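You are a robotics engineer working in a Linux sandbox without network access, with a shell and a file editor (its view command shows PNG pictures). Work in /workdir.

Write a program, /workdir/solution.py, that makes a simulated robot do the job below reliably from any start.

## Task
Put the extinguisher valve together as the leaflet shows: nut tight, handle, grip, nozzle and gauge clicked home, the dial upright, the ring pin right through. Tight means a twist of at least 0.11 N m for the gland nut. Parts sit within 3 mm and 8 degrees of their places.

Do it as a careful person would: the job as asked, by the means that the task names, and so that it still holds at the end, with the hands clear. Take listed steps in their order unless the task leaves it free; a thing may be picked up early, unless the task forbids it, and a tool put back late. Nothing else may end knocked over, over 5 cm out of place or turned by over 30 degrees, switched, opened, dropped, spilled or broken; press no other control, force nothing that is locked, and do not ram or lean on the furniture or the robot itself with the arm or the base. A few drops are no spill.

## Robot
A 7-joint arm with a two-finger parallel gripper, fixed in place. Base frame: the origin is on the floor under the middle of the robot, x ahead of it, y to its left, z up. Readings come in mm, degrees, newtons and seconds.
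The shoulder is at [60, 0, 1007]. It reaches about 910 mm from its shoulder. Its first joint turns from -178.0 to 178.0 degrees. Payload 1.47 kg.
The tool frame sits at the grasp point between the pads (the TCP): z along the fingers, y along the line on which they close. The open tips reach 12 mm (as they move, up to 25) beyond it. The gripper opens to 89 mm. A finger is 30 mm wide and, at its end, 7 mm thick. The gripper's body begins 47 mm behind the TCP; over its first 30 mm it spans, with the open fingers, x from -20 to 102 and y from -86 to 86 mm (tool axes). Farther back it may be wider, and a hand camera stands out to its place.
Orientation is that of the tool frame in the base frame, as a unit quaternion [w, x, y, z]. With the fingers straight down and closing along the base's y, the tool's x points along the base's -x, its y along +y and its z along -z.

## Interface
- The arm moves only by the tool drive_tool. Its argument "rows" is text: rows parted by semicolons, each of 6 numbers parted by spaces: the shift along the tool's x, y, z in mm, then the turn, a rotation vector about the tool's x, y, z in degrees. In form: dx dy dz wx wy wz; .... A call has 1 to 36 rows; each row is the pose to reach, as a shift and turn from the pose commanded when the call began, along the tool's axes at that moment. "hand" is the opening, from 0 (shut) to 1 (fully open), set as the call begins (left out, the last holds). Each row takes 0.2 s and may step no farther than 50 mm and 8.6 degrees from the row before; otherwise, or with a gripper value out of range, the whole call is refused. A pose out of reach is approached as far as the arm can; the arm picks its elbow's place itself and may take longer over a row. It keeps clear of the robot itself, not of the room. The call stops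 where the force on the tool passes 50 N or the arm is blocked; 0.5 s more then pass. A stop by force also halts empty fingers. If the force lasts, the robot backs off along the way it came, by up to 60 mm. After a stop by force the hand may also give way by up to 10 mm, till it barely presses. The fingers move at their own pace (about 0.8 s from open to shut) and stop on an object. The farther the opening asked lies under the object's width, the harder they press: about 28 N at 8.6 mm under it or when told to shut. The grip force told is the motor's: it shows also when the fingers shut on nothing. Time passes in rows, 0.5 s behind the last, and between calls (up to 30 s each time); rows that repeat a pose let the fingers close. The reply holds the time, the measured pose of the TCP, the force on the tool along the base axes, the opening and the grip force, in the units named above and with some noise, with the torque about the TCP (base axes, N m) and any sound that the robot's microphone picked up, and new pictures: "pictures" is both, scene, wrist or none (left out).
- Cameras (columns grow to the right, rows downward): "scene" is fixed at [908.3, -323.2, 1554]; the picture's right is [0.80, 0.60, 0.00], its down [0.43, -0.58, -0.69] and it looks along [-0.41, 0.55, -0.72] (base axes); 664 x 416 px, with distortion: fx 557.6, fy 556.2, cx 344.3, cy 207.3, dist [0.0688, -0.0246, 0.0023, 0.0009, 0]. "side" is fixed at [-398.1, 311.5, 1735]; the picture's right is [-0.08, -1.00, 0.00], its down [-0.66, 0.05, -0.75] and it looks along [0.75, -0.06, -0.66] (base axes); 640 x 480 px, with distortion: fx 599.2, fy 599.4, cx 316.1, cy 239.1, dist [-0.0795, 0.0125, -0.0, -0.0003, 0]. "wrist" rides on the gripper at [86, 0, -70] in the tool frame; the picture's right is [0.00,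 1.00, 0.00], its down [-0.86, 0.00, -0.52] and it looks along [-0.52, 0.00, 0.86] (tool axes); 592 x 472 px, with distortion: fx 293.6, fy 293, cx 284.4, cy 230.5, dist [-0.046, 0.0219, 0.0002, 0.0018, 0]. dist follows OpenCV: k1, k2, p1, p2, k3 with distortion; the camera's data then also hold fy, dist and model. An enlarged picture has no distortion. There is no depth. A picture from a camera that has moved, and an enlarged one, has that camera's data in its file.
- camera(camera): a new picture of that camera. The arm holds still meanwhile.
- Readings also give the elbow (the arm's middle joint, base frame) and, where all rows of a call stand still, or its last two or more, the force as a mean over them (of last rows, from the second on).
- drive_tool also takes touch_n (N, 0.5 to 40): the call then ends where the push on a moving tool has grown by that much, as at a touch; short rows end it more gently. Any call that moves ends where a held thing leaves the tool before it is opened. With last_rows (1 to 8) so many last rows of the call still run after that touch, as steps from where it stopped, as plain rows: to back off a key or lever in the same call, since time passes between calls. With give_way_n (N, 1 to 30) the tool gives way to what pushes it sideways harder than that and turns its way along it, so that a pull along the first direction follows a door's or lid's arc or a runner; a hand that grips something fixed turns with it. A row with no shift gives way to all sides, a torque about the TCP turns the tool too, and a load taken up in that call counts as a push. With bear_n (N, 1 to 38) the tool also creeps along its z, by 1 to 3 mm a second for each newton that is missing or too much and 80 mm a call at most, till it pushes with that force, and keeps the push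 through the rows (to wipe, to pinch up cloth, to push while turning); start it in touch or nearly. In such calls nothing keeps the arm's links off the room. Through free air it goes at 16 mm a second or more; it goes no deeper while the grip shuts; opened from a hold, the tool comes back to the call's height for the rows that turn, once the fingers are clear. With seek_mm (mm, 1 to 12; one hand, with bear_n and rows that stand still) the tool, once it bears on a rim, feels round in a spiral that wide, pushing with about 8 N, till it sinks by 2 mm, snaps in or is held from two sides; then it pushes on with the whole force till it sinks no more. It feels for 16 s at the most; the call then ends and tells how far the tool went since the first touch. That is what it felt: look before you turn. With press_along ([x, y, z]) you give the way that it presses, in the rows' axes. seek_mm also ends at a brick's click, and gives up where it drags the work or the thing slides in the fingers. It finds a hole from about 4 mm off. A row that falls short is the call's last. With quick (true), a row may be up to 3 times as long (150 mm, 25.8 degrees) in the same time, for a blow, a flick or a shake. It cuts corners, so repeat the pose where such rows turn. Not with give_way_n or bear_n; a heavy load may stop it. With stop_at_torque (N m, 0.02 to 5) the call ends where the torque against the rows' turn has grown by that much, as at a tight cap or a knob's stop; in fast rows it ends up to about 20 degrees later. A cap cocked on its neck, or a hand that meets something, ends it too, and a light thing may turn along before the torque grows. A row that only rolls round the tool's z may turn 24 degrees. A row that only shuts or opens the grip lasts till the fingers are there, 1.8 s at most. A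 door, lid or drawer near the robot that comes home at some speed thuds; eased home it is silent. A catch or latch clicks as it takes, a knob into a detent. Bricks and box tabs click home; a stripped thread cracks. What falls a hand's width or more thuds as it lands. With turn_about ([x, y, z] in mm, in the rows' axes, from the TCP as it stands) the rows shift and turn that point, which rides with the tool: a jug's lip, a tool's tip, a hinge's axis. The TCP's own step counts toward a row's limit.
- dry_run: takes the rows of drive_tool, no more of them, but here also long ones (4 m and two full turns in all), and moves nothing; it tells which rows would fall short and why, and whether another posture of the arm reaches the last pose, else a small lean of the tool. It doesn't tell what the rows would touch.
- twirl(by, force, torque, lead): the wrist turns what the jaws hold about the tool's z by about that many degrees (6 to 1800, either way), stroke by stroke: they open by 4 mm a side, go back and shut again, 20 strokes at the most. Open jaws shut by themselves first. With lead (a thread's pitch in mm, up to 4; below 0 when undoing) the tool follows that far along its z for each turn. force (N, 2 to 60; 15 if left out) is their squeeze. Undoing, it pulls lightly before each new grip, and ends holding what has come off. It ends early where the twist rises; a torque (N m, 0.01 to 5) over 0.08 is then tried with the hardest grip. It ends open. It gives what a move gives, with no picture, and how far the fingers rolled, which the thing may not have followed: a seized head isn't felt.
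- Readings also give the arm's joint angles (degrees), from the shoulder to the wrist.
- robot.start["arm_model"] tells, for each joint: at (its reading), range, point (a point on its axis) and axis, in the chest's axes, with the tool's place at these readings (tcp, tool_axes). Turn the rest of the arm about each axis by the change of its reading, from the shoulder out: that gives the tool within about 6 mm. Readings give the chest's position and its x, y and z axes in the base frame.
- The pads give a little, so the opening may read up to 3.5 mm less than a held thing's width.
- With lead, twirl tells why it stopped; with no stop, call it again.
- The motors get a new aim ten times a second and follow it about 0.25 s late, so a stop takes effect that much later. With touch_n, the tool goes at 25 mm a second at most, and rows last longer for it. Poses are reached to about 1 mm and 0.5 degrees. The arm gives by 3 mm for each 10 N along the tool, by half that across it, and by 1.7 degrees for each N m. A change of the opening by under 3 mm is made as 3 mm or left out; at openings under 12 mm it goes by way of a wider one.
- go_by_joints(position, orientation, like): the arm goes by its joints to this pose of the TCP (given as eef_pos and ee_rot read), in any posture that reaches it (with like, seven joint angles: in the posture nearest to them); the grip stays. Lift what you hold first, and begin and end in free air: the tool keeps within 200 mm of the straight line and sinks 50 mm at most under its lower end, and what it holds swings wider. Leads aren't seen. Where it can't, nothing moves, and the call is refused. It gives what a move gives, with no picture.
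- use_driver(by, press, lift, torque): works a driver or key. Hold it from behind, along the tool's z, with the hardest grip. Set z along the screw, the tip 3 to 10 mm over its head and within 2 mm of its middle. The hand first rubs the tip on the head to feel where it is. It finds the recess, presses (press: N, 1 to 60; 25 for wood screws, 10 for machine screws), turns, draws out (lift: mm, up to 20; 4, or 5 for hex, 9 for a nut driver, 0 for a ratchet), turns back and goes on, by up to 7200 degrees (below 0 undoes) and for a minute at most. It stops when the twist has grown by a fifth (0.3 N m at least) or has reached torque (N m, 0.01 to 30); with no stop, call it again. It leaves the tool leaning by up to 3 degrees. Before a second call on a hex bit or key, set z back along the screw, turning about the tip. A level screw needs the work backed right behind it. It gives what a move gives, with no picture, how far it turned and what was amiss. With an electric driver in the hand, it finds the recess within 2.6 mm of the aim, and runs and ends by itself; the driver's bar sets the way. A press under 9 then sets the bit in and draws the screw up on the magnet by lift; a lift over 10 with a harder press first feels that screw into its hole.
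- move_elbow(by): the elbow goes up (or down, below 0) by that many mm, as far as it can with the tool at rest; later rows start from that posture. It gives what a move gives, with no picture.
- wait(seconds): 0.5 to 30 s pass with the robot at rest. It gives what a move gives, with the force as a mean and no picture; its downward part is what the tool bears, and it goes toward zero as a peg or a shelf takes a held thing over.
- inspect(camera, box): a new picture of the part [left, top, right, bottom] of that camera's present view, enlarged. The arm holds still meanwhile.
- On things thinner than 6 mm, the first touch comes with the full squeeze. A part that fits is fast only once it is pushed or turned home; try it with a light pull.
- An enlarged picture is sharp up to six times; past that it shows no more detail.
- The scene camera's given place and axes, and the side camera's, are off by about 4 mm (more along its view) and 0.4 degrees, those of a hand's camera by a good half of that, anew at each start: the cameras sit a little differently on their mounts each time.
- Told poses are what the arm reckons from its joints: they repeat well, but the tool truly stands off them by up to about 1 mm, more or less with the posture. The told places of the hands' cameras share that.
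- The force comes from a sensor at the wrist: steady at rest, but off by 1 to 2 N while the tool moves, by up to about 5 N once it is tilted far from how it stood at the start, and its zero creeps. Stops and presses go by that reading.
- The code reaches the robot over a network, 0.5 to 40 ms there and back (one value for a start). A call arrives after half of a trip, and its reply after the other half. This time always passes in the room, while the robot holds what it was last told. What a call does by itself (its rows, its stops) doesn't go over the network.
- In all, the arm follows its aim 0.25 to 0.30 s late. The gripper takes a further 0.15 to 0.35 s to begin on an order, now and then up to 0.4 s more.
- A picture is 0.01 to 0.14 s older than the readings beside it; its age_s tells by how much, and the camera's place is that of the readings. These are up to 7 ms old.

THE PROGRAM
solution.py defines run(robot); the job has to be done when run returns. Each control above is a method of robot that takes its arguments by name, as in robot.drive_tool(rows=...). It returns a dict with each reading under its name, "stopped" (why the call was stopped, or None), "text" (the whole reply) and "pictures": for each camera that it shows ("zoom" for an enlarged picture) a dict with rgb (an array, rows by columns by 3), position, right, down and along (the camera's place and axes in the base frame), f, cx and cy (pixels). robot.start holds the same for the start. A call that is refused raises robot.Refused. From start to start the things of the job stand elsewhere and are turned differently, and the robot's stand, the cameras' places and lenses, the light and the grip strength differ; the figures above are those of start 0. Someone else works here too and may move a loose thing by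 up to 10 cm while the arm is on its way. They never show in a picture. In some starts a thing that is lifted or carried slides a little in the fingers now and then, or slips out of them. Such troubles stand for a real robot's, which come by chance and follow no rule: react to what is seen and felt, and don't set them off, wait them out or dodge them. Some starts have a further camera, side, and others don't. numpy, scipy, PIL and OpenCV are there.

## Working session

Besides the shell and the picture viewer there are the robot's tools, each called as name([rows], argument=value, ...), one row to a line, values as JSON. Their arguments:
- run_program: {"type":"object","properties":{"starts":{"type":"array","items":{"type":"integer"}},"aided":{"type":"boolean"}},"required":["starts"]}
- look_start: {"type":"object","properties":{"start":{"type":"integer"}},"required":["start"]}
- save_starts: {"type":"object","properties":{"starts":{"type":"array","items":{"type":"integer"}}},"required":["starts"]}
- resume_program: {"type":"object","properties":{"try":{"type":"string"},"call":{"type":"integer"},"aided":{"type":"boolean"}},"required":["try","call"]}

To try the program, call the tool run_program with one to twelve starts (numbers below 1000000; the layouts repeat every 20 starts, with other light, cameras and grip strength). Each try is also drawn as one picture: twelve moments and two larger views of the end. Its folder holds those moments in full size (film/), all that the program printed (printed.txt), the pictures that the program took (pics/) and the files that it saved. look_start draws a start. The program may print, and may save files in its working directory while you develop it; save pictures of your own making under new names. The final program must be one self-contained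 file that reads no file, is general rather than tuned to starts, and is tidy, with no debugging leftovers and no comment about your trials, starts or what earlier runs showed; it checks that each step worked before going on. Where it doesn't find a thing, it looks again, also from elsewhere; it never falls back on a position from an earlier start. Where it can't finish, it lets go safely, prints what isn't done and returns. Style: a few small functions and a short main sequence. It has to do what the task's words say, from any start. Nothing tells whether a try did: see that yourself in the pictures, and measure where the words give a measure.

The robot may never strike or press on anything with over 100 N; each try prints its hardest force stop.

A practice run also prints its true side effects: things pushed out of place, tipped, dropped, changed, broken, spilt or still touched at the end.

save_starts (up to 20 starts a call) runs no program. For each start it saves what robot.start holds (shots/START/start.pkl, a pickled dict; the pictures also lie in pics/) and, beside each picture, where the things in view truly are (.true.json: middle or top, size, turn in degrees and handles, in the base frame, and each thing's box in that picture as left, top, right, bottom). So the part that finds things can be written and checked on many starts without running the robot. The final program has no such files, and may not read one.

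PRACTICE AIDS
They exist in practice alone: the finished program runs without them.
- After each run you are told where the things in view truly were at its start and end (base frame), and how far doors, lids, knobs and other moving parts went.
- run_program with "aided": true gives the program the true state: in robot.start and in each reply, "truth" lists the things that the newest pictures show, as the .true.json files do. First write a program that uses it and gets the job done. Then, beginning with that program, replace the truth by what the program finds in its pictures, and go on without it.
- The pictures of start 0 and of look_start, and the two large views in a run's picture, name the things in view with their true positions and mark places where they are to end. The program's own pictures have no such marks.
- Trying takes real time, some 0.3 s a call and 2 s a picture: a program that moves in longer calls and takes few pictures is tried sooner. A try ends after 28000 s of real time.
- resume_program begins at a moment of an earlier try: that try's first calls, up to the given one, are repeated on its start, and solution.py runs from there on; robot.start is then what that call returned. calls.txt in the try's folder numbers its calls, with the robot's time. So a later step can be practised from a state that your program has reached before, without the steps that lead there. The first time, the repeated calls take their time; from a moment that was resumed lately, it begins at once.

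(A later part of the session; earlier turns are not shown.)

```bash
cd /workdir; cat src/6_*.py src/7_*.py
```

```text
# ---------------------------------------------------------------- moving among the things

BENCH_HEIGHT = 750.


def between(T, U, count):
    way = twist(inv(T) @ U)
    return [T @ nudge(way * k / count) for k in range(1, count + 1)]


class Cell(Arm):
    """The arm together with what is known of the bench around it."""

    def __init__(self, robot):
        self.valve = shift(BENCH_HEIGHT * Z)
        self.fixtures, self.strangers, self.outline, self.parts = [], [], None, make_parts()
        self.held, self.in_hand = None, SAME
        super().__init__(robot)

    def call(self, control, **arguments):
        reply = super().call(control, **arguments)
        if self.held and (self.opening < 1.5 or "left the tool" in str(reply.get("stopped"))):
            part, self.held, self.aim = self.held, None, self.T
            part.pose = None
            raise Trouble(f"the {part.name} slipped out of the fingers")
        return reply

    @property
    def carried(self):
        return self.T @ self.in_hand

    @property
    def table(self):
        return self.valve[2, 3]

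    def way(self, part):
        return self.valve[:3, :3] @ part.way

    def from_edge(self, points):
        """How far inside the bench's outline the points lie."""
        return -(points[..., :2] @ self.outline[:, :2].T + self.outline[:, 2]).max(-1)

    def things(self, *without):
        placed = [(p.shape, p.pose) for p in self.parts if p.pose is not None and p not in (self.held, *without)]
        return self.fixtures + self.strangers + placed

    def screened(self, views):
        """The views, with the valve marked as hiding what lies behind it."""
        for view in views:
            view.screens += [(UPRIGHT, self.valve)] + [(p.shape, p.pose) for p in self.parts if p.home]
        return views

    def moving(self, T):
        return [(hand_shape(round(self.opening)), T)] + ([(self.held.shape, T @ self.in_hand)] if self.held else [])

    def lowest(self, T):
        return min(bottom(*thing) for thing in self.moving(T)) - self.table

    def gap(self, T, within):
        return min(clearance(*thing, self.things(), within) for thing in self.moving(T))

    def raised(self, T, q, height):
        """A pose and posture above T at the given height, drawn in or pushed out as far as the reach needs."""
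        rise, inward = height - self.lowest(T), unit((self.chain.shoulder - T[:3, 3]) * [1, 1, 0])
        if rise <= 0:
            return T, q
        goals = [shift(rise * Z + pull * inward) @ T for pull in (0, 30, -40, 70, -80, 120, 190)]
        postures, reached = self.chain.solve(goals, q)
        least = self.gap(T, 8) - 1.5
        for i in np.argsort(np.isinf(self.chain.strain(postures, self.table)), kind="stable"):
            if reached[i] and all(self.gap(U, 8) > least for U in between(T, goals[i], 8)):
                return goals[i], postures[i]
        return None

    def travel(self, T, q, **guard):
        """Go up, over by the joints and down to pose T in posture q, as low as is safe."""
        self.aim = self.T
        for height in (105, 150, 200, 260, 340):
            start, end = self.raised(self.aim, self.q, height), self.raised(T, q, height)
            if not (start and end):
                continue
            postures = np.linspace(start[1], end[1], 37)
            poses = self.chain.forward(postures)[0]
            least = min(self.gap(start[0], 30) - 8, self.gap(end[0], 30) - 8)
            if all(self.lowest(U) > 85 and self.gap(U, 30) > max(least, 3) for U in poses):
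                break
        else:
            raise Trouble("no free way was found")
        if start[0] is not self.aim:
            self.glide(start[0])
        poses[-1], hop = end[0], 36 // int(np.clip(np.ceil(np.abs(start[1] - end[1])[:6].max() / 70), 1, 4))
        for k in range(hop, 37, hop):
            self.swing(poses[k - hop + 1:k + 1], postures[k])
        if end[0] is not T:
            self.glide(T, **guard)

    def look(self, point, radius, side=0, elevation=55, distance=200, roll=None, subject=None):
        """A picture of the point from about `side` degrees off the direction in which the robot stands."""
        toward = self.chain.shoulder - point
        azimuth = np.degrees(np.arctan2(toward[1], toward[0])) + side
        changes = np.array(list(product((0, -25, 25, -50, 50), (0, -14, 14, 28), range(0, 360, 45))))
        ways = [heading(azimuth + a, min(elevation + e, 88)) for a, e, _ in changes]
        goals = [frame(-way, np.cross(Z, way), point + distance * way) @ turn(Z, spin) @ inv(CAMERA @ self.mount)
                 for way, spin in zip(ways, changes[:, 2])]
        postures, strain = self.chain.postures(goals, self.table)
        cost = strain + (changes[:, 0] / 25) ** 2 + (changes[:, 1] / 18) ** 2 + norm(postures - self.q) / 150
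        if roll is not None:
            cost += 6 * (1 - np.cos(np.radians(changes[:, 2] - roll)))
        for shape, U in self.things(subject) if subject else ():
            cost += 4 * shape.hides(apply(inv(U), point + distance * np.array(ways)), apply(inv(U), point), -4)
        for i in np.argsort(cost)[:np.isfinite(cost).sum()]:
            if self.lowest(goals[i]) > 50 and self.gap(goals[i], 25) >= 25:
                with suppress(Trouble):
                    self.travel(goals[i], postures[i])
                    if self.opening < 80 and clearance(hand_shape(FULL_OPENING), self.T, self.things()) > 8:
                        self.fingers(FULL_OPENING)
                    return self.picture(point, radius)
        if distance > 450:
            raise Trouble("no place to look from was found")
        return self.look(point, radius, side, elevation, distance + 70, roll, subject)


# ---------------------------------------------------------------- finding the things

WORK_PLACE = grid(range(-345, 440, 3), range(-230, 210, 3))


def sight_valve(cell, view):
    """Placements of the valve's jig at the blue patches of a picture, as (score, pose)."""
    mask = cv2.morphologyEx((view.colours()[0] > .5).astype(np.uint8), cv2.MORPH_CLOSE, np.ones((5, 5)))
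    _, _, sizes, centres = cv2.connectedComponentsWithStats(mask)
    found = []
    for size, centre in zip(sizes[1:, 4], centres[1:]):
        spot = view.on_plane(centre, cell.table + 10) - 10 * Z
        area = size * (norm(spot - view.eye) / view.f) ** 2 / max(.2, unit(view.eye - spot)[2])
        if 1500 < area < 20000 and norm((spot - cell.chain.shoulder)[:2]) < 1000:
            facing = [S for S in spins(10) if S[:3, 1] @ (spot - cell.chain.shoulder) > 0]
            found += search(BODY, facing, spot + grid(*[range(-24, 25, 3)] * 2), [view], 4, 1)
    return found


def valve_sightings(cell):
    """Likely poses of the valve: from the fixed cameras first, then from the wrist on a round over the bench."""
    fixed = [View(picture) for name, picture in cell.robot.start["pictures"].items() if name != "wrist"]
    rounds = ([cell.look((cell.chain.shoulder + 520 * heading(a)) * [1, 1, 0] + cell.table * Z, 600, 0, 65, 500)]
              for a in (15, -35, 65, -80, 110))
    for views in chain([fixed], rounds):
        found = sorted((f for view in views for f in sight_valve(cell, view)), key=lambda f: -f[0])
        yield from (T for score, T in found[:2] if score > .55)


def measure_valve(cell, T):
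    """Fit the valve body from many sides, and measure on it how the wrist camera sits on its mount. True if it fits."""
    cell.fixtures = [(BODY, T), (LEAFLET, T @ shift(150 * Y))]
    views = [cell.look(apply(T, 45 * Z), 110, 0, 70, 320)]
    pixels = views[0].rgb.reshape(-1, 3)
    cell.wood = views[0].wood = np.median(pixels[pixels[:, 0] > 1.2 * pixels[:, 2]], 0)
    turns = [pose(T[:3, :3]) @ turn(Z, a) for a in range(-12, 13, 3)]
    found = search(BODY, turns, T[:3, 3] + grid(*[range(-20, 21, 2)] * 2), views, 2.5, 1)
    if not found:
        return False
    T = found[0][1]
    ways = [(-75, 45, 200), (-40, 60, 420), (0, 78, 185, 0), (0, 78, 400, 90), (0, 78, 185, 180), (0, 78, 400, 270),
            (40, 60, 420), (75, 45, 200), (0, 42, 200)]
    views += [cell.look(apply(T, 50 * Z), 80, *way) for way in ways]
    T, score = fit(BODY, T, views, (6, 6, 10, .02, .02, 4), mount_play=(3, 3, 5, .4, .4, .4),
                   reaches=(6, 5, 4, 3, 2.5, 2, 1.5, 1.2, .8, .6, .5))
    if score > .35:
        cell.valve, cell.mount = T, inv(views[0].told) @ views[0].T
        cell.fixtures = [(BODY, T), (LEAFLET, T @ shift(150 * Y))]
    return score > .35


def find_valve(cell):
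    if not any(measure_valve(cell, T) for T in valve_sightings(cell)):
        raise Lost("the valve body was not found")


def survey(cell, side):
    """Pictures of the whole work place, from two directions."""
    tiles = apply(cell.valve, grid((-200, 30, 260), (-105, 80)))
    return cell.screened([cell.look(tile, 150, side + k, 58, 400) for k in (-35, 35) for tile in tiles])


def coloured(views, colour, points):
    """For each point, the share of the pictures that show the colour there."""
    votes, count = np.zeros(len(points)), np.zeros(len(points))
    for view in views:
        seen = view.read(view.clear, points)
        votes += seen * view.read(view.evidence(view.f / 120)[BINS + COLOURS.index(colour)], points) / 100
        count += seen
    return votes / np.maximum(count, 1)


def find_fixtures(cell, views):
    """The leaflet, the parts' holder and the outline of the bench."""
    area, facing = apply(cell.valve, WORK_PLACE), pose(cell.valve[:3, :3])
    spots = apply(cell.valve, grid(range(-150, 151, 5), range(125, 230, 4)))
    spots = spots[(coloured(views, "bright", spots + apply(facing, (0, 4, 9))) > .5)
                  & (coloured(views, "wood", spots - apply(facing, 9 * Y)) > .5)]
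    leaflet = search(LEAFLET, [facing @ turn(Z, a) for a in np.arange(-21, 21, 1.2)], spots, views, 4, 1)
    spots = area[coloured(views, "dark", area + 18 * Z) > .5]
    spots = spots[np.mean([coloured(views, "dark", spots + 18 * Z + 48 * d) for d in around(Z, 12)], 0) > .75]
    holder = search(HOLDER, spins(3, 180), spots, views, 3.5, 1)
    if leaflet and leaflet[0][0] > .45:
        cell.fixtures[1] = LEAFLET, leaflet[0][1]
    if holder and holder[0][0] > .45:
        T = fit(HOLDER, holder[0][1], views, (4, 4, .2, 0, 0, 3), reaches=(4, 3, 2, 1.5, 1))[0]
        cell.fixtures[2:] = [(HOLDER, T)]
    cell.outline = ConvexHull(area[coloured(views, "wood", area) > .9][:, :2]).equations


def floor_spots(cell):
    """Points of the work place, each at the height of what is there to lie on."""
    spots = apply(cell.valve, WORK_PLACE)
    spots = spots[cell.from_edge(spots) > -10]
    for shape, T in cell.fixtures:
        covered = shape.contains(apply(inv(T), spots + 6 * Z))
        if shape is LEAFLET:
            spots = spots[~covered]
        else:
            spots[covered, 2] += 17.8 if shape is HOLDER else 9.8
    return spots


@dataclass(eq=False)
class Sighting:
    part: Part
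    pose: np.ndarray
    score: float
    doubt: float            # how unusual it is to lie like that
    lean: float             # how unusual it is to lean there

    @property
    def middle(self):
        return apply(self.pose, self.part.shape.middle)

    def about_turned(self):
        return replace(self, pose=shift(self.middle) @ turn(Z, 180) @ shift(-self.middle) @ self.pose)

    def overlaps(self, other):
        gap = clearance(self.part.shape, self.pose, [(other.part.shape, other.pose)], 0)
        return gap < -1.5 or norm(self.middle - other.middle) < 8


def ranked(sightings):
    return sorted((f for f in sightings if f.score > .4), key=lambda f: -f.score)


def refine(cell, sighting, views, slack, loose=False):
    """The sighting fitted closely and rated. A loose fit lets the part lean."""
    play = (3, 3, 3, 6, 6, 6) if loose else (3, 3, .6, 0, 0, 8)
    T, score = matched(sighting.part.shape, sighting.pose, views, play, cell.fixtures[2:], slack=slack)
    return replace(sighting, pose=T, score=score - sighting.doubt - sighting.lean * loose)


def trials(cell, part, views, floor):
    """The ways in which a part may lie, as (number of the rest, pose, spots where its colour shows)."""
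    sockets = [s for shape, T in cell.fixtures if shape is HOLDER and part.sunk for s in apply(T, SOCKETS)]
    for socket in sockets:
        if norm((floor - socket)[:, :2]).min(initial=9) < 5:
            yield 0, SAME, socket + grid((-2, 0, 2), (-2, 0, 2), part.sunk)
    for number, rest in enumerate(part.rests):
        colour, landmark = part.landmark(rest)
        yield number, rest, floor[coloured(views, colour, floor + landmark) > .45]


def sightings(cell, part, views, slack, floor, expected=()):
    """Distinct likely placements of a part, best first. Unless it is expected here, rarer rests are a last resort."""
    found = [refine(cell, Sighting(part, T, 0, .03, .1), views, slack) for T in expected]
    for number, rest, spots in trials(cell, part, views, floor):
        for score, T in search(part.shape, part.placements(rest, part.headings), spots, views, slack):
            borne = cell.from_edge(apply(T, part.shape.middle)) > 4
            if score > .4 and borne and (rest is SAME or clearance(part.shape, T, cell.fixtures, 0) > -4.5):
                perched = rest is not SAME and bottom(part.shape, T) > cell.table + 5
                doubt, lean = .03 * min(number, 2) + .08 * perched, .04 if rest is SAME else .15
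                found.append(refine(cell, Sighting(part, T, score, doubt, lean), views, slack))
        if not expected and any(f.score > .7 for f in found):
            break
    found = ranked(found + [refine(cell, f.about_turned(), views, slack) for f in ranked(found)[:3]])
    found = ranked(found + [refine(cell, f, views, slack, True) for f in found[:2]])
    return [f for i, f in enumerate(found) if not any(f.overlaps(better) for better in found[:i])]


def recognise(cell, views, slack, floor, wanted=None, expected=()):
    """Sightings of all loose things, best first. One that shares its place with another loses by it."""
    found = []
    for part in [BONNET, *(p for p in cell.parts[::-1] if not p.home)]:
        found += sightings(cell, part, views, slack, floor, expected if part is wanted else ())
        for f in found:
            if f.part is part and f.score > .75 and not wanted and part is not BONNET:
                floor = floor[~part.shape.contains(apply(inv(f.pose), floor * [1, 1, 0] + f.middle * Z))]
    rivals = [max((g.score for g in found if g is not f and g.overlaps(f)), default=0) for f in found]
    return ranked(replace(f, score=f.score - .2 * ramp(rival - f.score, -.1, .2)) for f, rival in zip(found, rivals))


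def allotted(parts, found):
    """One sighting for as many of the parts as can have one, no two in the same place, with the best total score."""
    found = [f for f in found if f.part in parts]
    merit, choices = np.zeros((len(parts), len(found))), {}
    for f in reversed(found):
        slot = parts.index(f.part), next(i for i, g in enumerate(found) if g.overlaps(f))
        merit[slot], choices[slot] = f.score - .3, f
    return [choices[slot] for slot in zip(*linear_sum_assignment(merit, maximize=True)) if slot in choices]


def take_stock(cell, side):
    """Survey the bench and note where each thing is most likely to be."""
    views = survey(cell, side)
    find_fixtures(cell, views)
    found, loose = recognise(cell, views, 3, floor_spots(cell)), [p for p in cell.parts if not p.home]
    chosen = allotted(loose, found)
    cell.strangers = [(BONNET.shape, f.pose) for f in found
                      if f.part is BONNET and f.score > .6 and not any(f.overlaps(g) for g in chosen)]
    for part in loose:
        guesses = sorted((f for f in found if f.part is part), key=lambda f: f not in chosen)[:3]
        part.guesses = [f.pose for f in guesses]
        if guesses and (part.pose is None or guesses[0].score > .7):
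            part.pose = part.guesses[0]


def read_dial(part, T, views):
    """The gauge's pose, turned about its axis as the dial shows: roughly by the green field, then by the lines."""
    facing, ring = [min(views, key=lambda v: angle(v.eye - T[:3, 3], T[:3, 2]))], around(Z, 180)
    seen = fit(part.shape, T, facing, (1, 1, .1, .1, .1, 0), axes=T)[0]
    x, y, _ = coloured(facing, "green", apply(seen, 25 * Z + 8 * ring)) @ ring
    rough = seen @ turn(Z, np.degrees(np.arctan2(-x, y + 1e-3)))
    return T @ inv(seen) @ fit(part.shape, rough, facing, (.3, .3, .1, .1, .1, 30), axes=seen)[0]


def examine(cell, part, T, least=.55):
    """Look closely at where the part should be, and take over its exact pose if it is there."""
    middle, radius = apply(T, part.shape.middle), part.shape.radius
    views = [cell.look(middle, 1.15 * radius + 22, side, 52, 190 + radius, subject=part) for side in (-50, 50)]
    cell.fixtures[2:] = [(HOLDER, fit(HOLDER, U, views, (1, 1, .1, 0, 0, .5), cell.things()[3:])[0])
                         for _, U in cell.fixtures[2:]]
    floor = floor_spots(cell)
    floor = floor[norm((floor - middle)[:, :2]) < radius + 20]
    found = recognise(cell, cell.screened(views), 2.4, floor, part, [T])
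    found = [f for f in found if f.part is part and f.score > least]
    if found:
        part.pose = read_dial(part, found[0].pose, views) if part.name == "gauge" else found[0].pose
    return bool(found)


def locate(cell, part):
    """Find the part exactly; if it is not where it was last seen, survey the bench again from other sides."""
    if part.pose is not None and examine(cell, part, part.pose):
        return
    for side, least in ((0, .52), (40, .48), (-40, .44)):
        part.pose = None
        take_stock(cell, side)
        if any(examine(cell, part, guess, least) for guess in part.guesses):
            return
    part.pose = None
    raise Lost(f"the {part.name} was not found")
```

```bash
cd /workdir; cat src/8_*.py src/9_*.py
```

```text
# ---------------------------------------------------------------- choosing holds

MARGIN = 9      # how much wider than a part the fingers open


@dataclass(eq=False)
class Plan:
    """One hold, with the part's pose and the arm's posture where it is taken and where it is brought."""
    cost: float
    group: Holds
    grasp: np.ndarray
    poses: list
    postures: list
    seating: bool


class Site:
    """How easily each of a part's holds can be had while the part is at some pose."""

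    def __init__(self, cell, part, T, overrun=(0, 0, 0)):
        self.cell, self.part, self.overrun, self.rated = cell, part, overrun, {}
        self.floor = min(cell.table, bottom(part.shape, T))
        self.poses = np.array([T @ S for S in part.symmetries])
        goals = np.array([self.poses @ group.grasp for group in part.holds])
        self.strain, self.postures = np.full(goals.shape[:2], np.inf), np.zeros((*goals.shape[:2], 7))
        downward = goals[..., 2, 2] < .1
        if downward.any():
            self.postures[downward], self.strain[downward] = cell.chain.postures(goals[downward], cell.table)

    def rate(self, number):
        """Costs of a group's holds for each of the part's equivalent poses."""
        if number not in self.rated:
            group, strain = self.part.holds[number], self.strain[number]
            costs = self.rated[number] = np.full((len(strain), len(group.costs)), np.inf)
            for i in np.argsort(strain):
                T = self.poses[i] @ group.grasp
                moves = group.shifts @ T[:3, :3].T + self.overrun
                low = bottom(hand_shape(group.width), T) + moves[:, 2] - self.floor
                if strain[i] < costs.min() + 1 and low.max() > 0:
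                    gaps = clearances(hand_shape(group.width, MARGIN), T, moves, self.cell.things(self.part), 8)
                    crowding = 4 * ramp(low, 3, 0) + 5 * ramp(gaps, 3, .3) + ramp(gaps, 8, 3)
                    costs[i] = np.where((low > 0) & (gaps > .3), strain[i] + crowding, np.inf)
        return self.rated[number]


def best_hold(here, there, seating):
    """The cheapest Plan that takes the part from one site to the other, or None."""
    groups, best = here.part.holds, None
    least = [group.costs.min() if group.seats or not seating else np.inf for group in groups]
    bounds = here.strain.min(1) + there.strain.min(1) + least
    for n in np.argsort(bounds):
        if bounds[n] >= (best.cost if best else np.inf):
            break
        costs = groups[n].costs + here.rate(n).min(0) + there.rate(n).min(0)
        k = costs.argmin()
        if costs[k] < (best.cost if best else np.inf):
            ends = [(site, site.rate(n)[:, k].argmin()) for site in (here, there)]
            best = Plan(costs[k], groups[n], groups[n].grasp @ shift(groups[n].shifts[k]),
                        [site.poses[i] for site, i in ends], [site.postures[n, i] for site, i in ends], seating)
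    return best


def free_spots(cell, part):
    """Places on the bench to set the part down at: the roomiest within easy reach first."""
    spots = apply(cell.valve, grid(range(-260, 281, 20), range(-180, 141, 20)))
    spots = spots[cell.from_edge(spots) > part.shape.radius + 12]
    clouds = [apply(T, shape.cloud[::4]) for shape, T in cell.things(part)]
    room = np.min([norm(spots[:, None, :2] - cloud[:, :2]).min(1) for cloud in clouds], 0) - part.shape.radius
    reach = norm((spots - cell.chain.shoulder)[:, :2])
    cost = ((reach - 520) / 110) ** 2 + 4 * ramp(room, 80, 0) + 2 * ramp(cell.from_edge(spots), 110, 30)
    floor, chosen = floor_spots(cell), []
    for i in np.argsort(cost):
        level = floor[norm(floor - spots[i]).argmin()]
        if room[i] > 5 and norm(level - spots[i]) < 4 and all(norm(spots[i] - other) > 90 for other in chosen):
            chosen.append(spots[i])
    return chosen[:2]


def stood(part, T, spot):
    """The pose, turned like T, in which the part stands on a spot."""
    return shift(spot - apply(T, part.shape.middle) * [1, 1, 0] - bottom(part.shape, T) * Z) @ T


def ledges(cell, part):
    """Poses in which the pin lies on the holder with its ring over the edge, where the fingers can reach below it."""
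    tips = ((0, 2, -30), (0, 2, 30), (90, 32, 0))
    flat = [S @ turn(Z, side) @ shift((out, aside, 19.7)) @ tipped(90) @ turn(Z, 90)
            for S in spins(180) for side, out, aside in tips]
    poses = [T @ U for shape, T in cell.fixtures if shape is HOLDER for U in flat]
    return [T for T in poses if clearance(part.shape, T, cell.things(part)[3:], 5) > 4]


def cheapest(site, goals):
    """The best Plan from a site to one of the goals, its cost including the way on from there; or None."""
    plans = [(best_hold(site, goal, onward == 0), onward) for goal, onward in goals]
    return min((replace(p, cost=p.cost + onward) for p, onward in plans if p), key=lambda p: p.cost, default=None)


def best_stopover(cell, part, here, seat):
    """A Plan that sets the part down so that it can be taken better; or None."""
    spots, known = free_spots(cell, part), [(seat, 0)]
    for T in part.stopovers:
        places = [stood(part, U, spot) for spot, U in product(spots, part.placements(T, 12))]
        sites = [Site(cell, part, U) for U in (ledges(cell, part) if part.name == "ring pin" else places)]
        onward = [cheapest(site, known) for site in sites]
        goals = sorted(((site, 3 + (p.cost if p else 30)) for site, p in zip(sites, onward)), key=lambda g: g[1])
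        plan = cheapest(here, goals)
        if plan:
            return plan
        known += goals[:4]


def choose_plan(cell, part):
    """Straight to the seat if that is handy, else by way of the bench; or None. A dial is first read from above."""
    here = Site(cell, part, part.pose)
    seat = Site(cell, part, cell.valve @ part.seat, 1.5 * part.clicks * cell.way(part))
    plans = [best_hold(here, seat, True)] if part.name != "gauge" or part.pose[2, 2] > .9 else [None]
    if not plans[0] or plans[0].cost > 9:
        plans.append(best_stopover(cell, part, here, seat))
    return min(filter(None, plans), key=lambda p: p.cost, default=None)


# ---------------------------------------------------------------- handling

def go_near(cell, T, q, offset):
    """Travel to the pose that lies by an offset beside T, in the posture akin to q."""
    near = shift(offset) @ T
    postures, reached = cell.chain.solve([near], q)
    if not reached[0]:
        raise Trouble("the way to a hold is out of reach")
    cell.travel(near, postures[0], touch_n=8)


def perched(cell, part):
    return part.pose is not None and bottom(part.shape, part.pose) > cell.table + 35


def take(cell, part):
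    """Grip the part as planned, after a last look, and lift it or draw it off the valve."""
    plan, width = part.plan, part.plan.group.width
    T = plan.poses[0] @ plan.grasp
    cell.fingers(width + MARGIN)
    go_near(cell, T, plan.postures[0], -45 * T[:3, 2])
    view = cell.picture(apply(plan.poses[0], part.shape.middle), part.shape.radius + 15)
    starts = [shift(d) @ plan.poses[0] for d in (0 * Z, *2.5 * around(Z, 4))]
    seen, score = best_match(part.shape, starts, [view], (1.2, 1.2, .5, .3, .3, 1.5), cell.things(part))
    note("pregrasp", part, seen, score, plan.poses[0])
    if score < .42:
        raise Trouble(f"the {part.name} is no longer where it was")
    T = seen @ plan.grasp
    cell.home_in(T @ shift(-30 * Z))
    if cell.advance(T[:3, 2], 30, touch_n=4) > 3:
        raise Trouble(f"the fingers met something at the {part.name}")
    if part.name == "ring pin" and not plan.group.seats:       # lying flat, it is caught only with the tips right down
        cell.lower(2)
    cell.fingers(0)
    if not max(2, width - 3.5) < cell.opening < width + 2.5:
        cell.fingers(width + MARGIN)
        raise Trouble(f"the {part.name} was not gripped properly")
    cell.held, cell.in_hand = part, inv(plan.grasp @ nudge(twist(inv(T) @ cell.T) * [1, 0, 1, 0, 1, 0]))
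    cell.advance(*((-cell.way(part), part.lead) if perched(cell, part) else (Z, 25)))


def let_go(cell):
    """Open the fingers a little and draw them back."""
    if cell.held:
        cell.held.pose, cell.held = cell.carried, None
    cell.line(cell.T, opening=cell.opening + MARGIN)
    cell.advance(cell.T[:3, 2], -40)


def measure_hold(cell, view):
    """Find how the held part sits between the pads now: it may have slid on the way. False if it is not made out."""
    part, pads = cell.held, cell.T @ shift(15 * Z)
    play = 1.5, .4, 1.5, part.wobble, 1.5, part.wobble
    T, score = matched(part.shape, cell.carried, [view], play, cell.things(), pads)
    note("inhand", part, T, score, cell.carried)
    cell.in_hand = inv(cell.T) @ T
    return score > .42


def set_down(cell, goal, posture):
    """Put the held part on the bench or into the holder, in that pose."""
    part = cell.held
    go_near(cell, goal @ inv(cell.in_hand), posture, 22 * Z)
    measure_hold(cell, cell.picture(apply(cell.carried, part.shape.middle), part.shape.radius + 15))
    cell.home_in(shift(20 * Z) @ goal @ inv(cell.in_hand))
    if cell.lower(22) > 7:
        raise Trouble(f"the {part.name} met something as it was set down")
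    let_go(cell)
    part.pose = goal


def hemmed_in(cell, part):
    return bottom(part.shape, part.pose) < cell.table + 3 and clearance(part.shape, part.pose, cell.things(part)) < 10


def draw_clear(cell, part):
    """Draw a part towards free room, with the shut finger tips on its top."""
    note("DRAG")
    top, hand, ways, others = foremost(part.shape, part.pose, Z), hand_shape(0), 25 * around(Z, 16), cell.things(part)
    room = clearances(part.shape, part.pose, ways, others, 25) + clearances(part.shape, part.pose, ways / 2, others, 2)
    outward, off_bench = ways @ unit(top - cell.chain.shoulder), cell.from_edge(top + 2 * ways) < 20
    way = ways[np.argmax(room - 25 * off_bench - outward / 10)]
    leans = [SAME] + [turn(axis, lean) for axis in around(Z, 8) for lean in (20, 40, 55)]
    turns = [L @ turn(X, 180) @ S for L in leans for S in spins(30)]
    goals = [shift(top - foremost(hand, R, -Z)) @ R for R in turns]
    postures, strain = cell.chain.postures(goals, cell.table)
    path = np.array([20 * Z, 10 * Z, 0 * Z, way / 2, way, way + 15 * Z, way + 30 * Z])
    gaps = np.array([clearances(hand, T, path, others, 10).min() if reached else 0
                     for T, reached in zip(goals, np.isfinite(strain))])
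    best = np.argmin(strain + [angle(R[:3, 2], -Z) / 20 for R in turns] - gaps + 100 * (gaps < 2))
    if gaps[best] < 2:
        raise Trouble(f"the fingers cannot get at the {part.name}")
    cell.fingers(0)
    go_near(cell, goals[best], postures[best], 20 * Z)
    cell.lower(24)
    cell.advance(-Z, 2.5)
    cell.line(shift(way) @ cell.aim, 3)
    cell.advance(Z, 30)
    part.pose = None if perched(cell, part) else shift(way) @ part.pose


def put_back(cell, part):
    """Set the held part down the way it was taken up, on a free spot of the bench if one is handy."""
    taken = part.plan.poses[0]
    goals = [stood(part, S @ taken, spot) for spot in free_spots(cell, part) for S in spins(30)] + [taken]
    hands = [T @ inv(cell.in_hand) for T in goals]
    postures, strain = cell.chain.postures(hands, cell.table)
    best = np.argmin(strain - [cell.gap(T, 10) for T in hands] + 8 * (np.arange(len(goals)) == len(goals) - 1))
    set_down(cell, goals[best], postures[best])


def recover(cell):
    """Put down what is held, or has slipped and was caught again, and get the hand clear of everything."""
    with suppress(Trouble):
        if cell.held:
            put_back(cell, cell.held)
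    with suppress(Trouble):
        cell.line(cell.aim, rest=3)
        if cell.held or cell.opening > 1.5 and cell.reading["grip_force"] > 10:
            cell.lower(cell.lowest(cell.T))
            let_go(cell)
        elif min(cell.gap(cell.T, 15), cell.lowest(cell.T)) < 15:
            cell.line(cell.T @ shift(-35 * Z), 15, 1)


# ---------------------------------------------------------------- assembling

def valve_seen(cell, view):
    """Where a picture shows the valve; the arm and the camera are a little off in each posture."""
    return fit(BODY, cell.valve, [view], (1.3, 1.3, 1.3, .2, .2, .3), cell.things()[1:] + cell.moving(cell.T)[1:])[0]


def line_up(cell, part, way):
    """Line the held part up before its seat by sight. Returns its pose at the seat."""
    before, goal = shift(-part.lead * way), part.plan.poses[1]
    cell.line(before @ goal @ inv(cell.in_hand), 15, 1)
    view = cell.picture((apply(cell.carried, part.shape.middle) + apply(cell.valve, 70 * Z)) / 2, 70)
    seen = measure_hold(cell, view)
    goal = valve_seen(cell, view) @ inv(cell.valve) @ goal
    note("host", None, goal, 0, part.plan.poses[1])
    if not seen or clearance(hand_shape(round(cell.opening)), goal @ inv(cell.in_hand), cell.things(), 1) < -.5:
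        raise Trouble(f"the {part.name} has slid too far in the fingers")
    cell.home_in(before @ goal @ inv(cell.in_hand))
    return goal


def slide_in(cell, part, goal, way):
    """Move the held part to its seat, feeling for the opening where it catches, and click it in.

    Rubbing round on the rim would turn the nozzle in the fingers, so that one is only touched to it here and there.
    """
    def left():
        return (goal - cell.carried)[:3, 3] @ way

    idle, cell.clicked = cell.force, False
    for again in range(3):
        if again and part.name == "nozzle":
            cell.probe(way)
        elif again:
            cell.seek(way)
        cell.advance(way, max(0, left() + 6), touch_n=part.touch)
        note("left %.1f" % left())
        if left() < part.entered:
            if part.clicks:
                cell.press(way, left() + 3, 40, idle)
                note("pressed %.1f" % left())
            if cell.clicked or part.name != "grip":     # a grip that has not clicked would tip off
                return True
            break
    cell.advance(way, left() - part.lead)
    return False


def insert(cell, part):
    way = cell.way(part)
    go_near(cell, part.plan.poses[1] @ inv(cell.in_hand), part.plan.postures[1], -part.lead * way)
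    if not any(slide_in(cell, part, line_up(cell, part, way), way) for _ in range(2)):
        raise Trouble(f"the {part.name} did not go in")
    part.placed = True
    let_go(cell)
    return cell.clicked


def push_home(cell, part):
    """Press on the back of a placed part with the finger tips. True if it clicks or is felt to be all the way in."""
    way, plan, goal = cell.way(part), part.seating, part.seating.poses[1]
    opening = 8 if part.name == "gauge" else max(0, plan.group.width - 10)
    hand = pose((goal @ plan.grasp)[:3, :3])
    leading_edge = apply(hand, (np.clip(150 * way @ hand[:3, 0], -15, 15), 0, tip_reach(opening)))
    T = shift(apply(goal, part.shape.cloud[:, 2].max() * Z) - leading_edge) @ hand
    cell.fingers(opening)
    go_near(cell, T, plan.postures[1], -20 * way)
    cell.home_in(shift(-20 * way) @ T)
    idle, cell.clicked = cell.force, False
    left = cell.advance(way, 20, touch_n=4)
    note("tips at %.1f" % left)
    force = cell.press(way, left + 3 * part.clicks, 43 if part.clicks else 8, idle)
    left = (T - cell.T)[:3, 3] @ way
    cell.advance(way, -15)
    return cell.clicked or left < 1.5 and (force > 30 or not part.clicks)


def tighten(cell):
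    """Grip the placed nut from above and screw it down until the twist rises."""
    goals = [cell.valve @ shift((98 + tip_reach(27)) * Z) @ turn(X, 180) @ S for S in spins(30)]
    postures, strain = cell.chain.postures(goals, cell.table)
    best = np.argmin(strain + (postures[:, 6] / 150) ** 2)
    cell.fingers(38)
    go_near(cell, goals[best], postures[best], 35 * Z)
    cell.home_in(shift(30 * Z) @ goals[best])
    if cell.advance(-Z, 30, touch_n=4) > 3:
        raise Trouble("the fingers met something at the nut")
    tight = any("torque" in str(cell.call("twirl", by=720, force=20, torque=.2, lead=1.5)["stopped"]) for _ in range(3))
    cell.aim = cell.T
    cell.advance(Z, 45)
    return tight


def seat_views(cell, part, sides=((-50, 35), (50, 35))):
    """Pictures of a part's seat, each set right by the valve body in it."""
    middle = apply(part.seating.poses[1], part.shape.middle)
    views = [cell.look(middle, part.shape.radius + 40, *side, 220) for side in sides]
    for view in views:
        view.T = cell.valve @ inv(valve_seen(cell, view)) @ view.T
    return views


def find_perched(cell, part, views):
    """The pose in which the part hangs askew at its seat, or None."""
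    way, seat, others = cell.way(part), part.seating.poses[1], cell.things(part)
    axes = frame(way, cell.valve[:3, :3] @ (X + Z), apply(seat, part.shape.middle))
    spots = apply(axes, np.vstack([grid(*[range(-15, 16, 3)] * 2, out) for out in np.arange(12, -part.lead, -3)]))
    spots = spots[~BODY.contains(apply(inv(cell.valve), spots))]
    upright, found = pose(seat[:3, :3]) @ shift(-part.shape.middle), []
    for lean in (0, 6, 12, 18, 24, 32, 42, 54, 66, 78, 90):
        poses = [turn((axes @ S)[:3, 0], lean) @ upright for S in spins(30 if lean else 360)]
        found += search(part.shape, poses, spots, views, 3, 1)
    found.sort(key=lambda f: -f[0])
    fits = [matched(part.shape, T, views, (3, 3, 3, 8, 8, 8), others) for _, T in found[:5]]
    T, score = max(fits, key=lambda f: f[1], default=(None, 0))
    note("perched", part, T, score, seat)
    return T if score > .75 else None


def check_seat(cell, part):
    """Look whether the part is right home, or straight at its seat and worth a push, or has to be taken off again."""
    way, hidden = cell.way(part), part.settles > 20
    home = part.pose = shift(part.settles * way) @ part.seating.poses[1]
    views = seat_views(cell, part, [(0, 88)]) if hidden else seat_views(cell, part)
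    starts = [shift(-out * way) @ home for out in ((0,) if hidden else (0, 4, 8))]
    T, score = best_match(part.shape, starts, views, (2, 2, 2, 3, 3, 3), [] if hidden else cell.things(part))
    if part.name == "gauge":
        T = read_dial(part, T, views)
    note("final", part, T, score, home)
    off, askew = norm(apply(T, part.shape.middle) - apply(home, part.shape.middle)), norm(twist(inv(home) @ T)[3:])
    fast = part.secured or not (part.clicks or part.name == "gland nut")
    rim_bare = coloured(views, "bright", apply(cell.valve, 10 * around(Z, 24) + 99 * Z)).mean() < .05
    there = score > .52 and rim_bare if hidden else score > .45
    turned = there and part.name == "gauge" and askew > 7.5
    part.home = there and fast and off < (4.5 if part.clicks else 2.5) and askew < 7.5
    part.placed = part.home or there and part.pushes < 2 and not turned
    if part.placed or turned:
        part.pose = home if part.home else T
    else:
        part.pose = find_perched(cell, part, seat_views(cell, part) if hidden else views)


def advance_part(cell, part):
    """Bring the part one stage nearer to being home."""
    if part.placed:
        part.pushes += 1
        part.secured = tighten(cell) if part.name == "gland nut" else push_home(cell, part)
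    else:
        if not perched(cell, part):
            locate(cell, part)
        part.plan, part.secured, part.pushes = choose_plan(cell, part), False, 0
        if not part.plan or part.plan.cost > 15 and hemmed_in(cell, part):
            return draw_clear(cell, part)
        note("plan", part)
        take(cell, part)
        if not part.plan.seating:
            return set_down(cell, part.plan.poses[1], part.plan.postures[1])
        part.seating = part.plan
        part.secured = insert(cell, part)
    check_seat(cell, part)


def install(cell, part):
    """Work on one part until it is home, putting right what goes wrong."""
    troubles = 0
    for _ in range(18):
        try:
            if part.pose is None and part.seating:
                check_seat(cell, part)
            if part.home:
                return
            advance_part(cell, part)
        except Lost:
            raise
        except Trouble as trouble:
            print(f"{trouble}; trying again")
            recover(cell)
            troubles += 1
            if perched(cell, part):
                part.pose = None
            if part.plan:
                part.plan.group.costs = part.plan.group.costs + 1
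            if troubles % 3 == 0 and not part.placed:
                take_stock(cell, 25 * (-1) ** troubles)
    raise Lost(f"the {part.name} could not be fitted")


def run(robot):
    cell = Cell(robot)
    parked = cell.T, cell.q
    try:
        find_valve(cell)
        take_stock(cell, 0)
        for part in cell.parts:
            install(cell, part)
        for part in cell.parts[4:-1]:       # see that the later steps have loosened nothing
            check_seat(cell, part)
            install(cell, part)
    except Trouble as trouble:
        print(f"Stopped: {trouble}. Not done: {', '.join(p.name for p in cell.parts if not p.home)}.")
        recover(cell)
    with suppress(Trouble):
        cell.travel(*parked)
```

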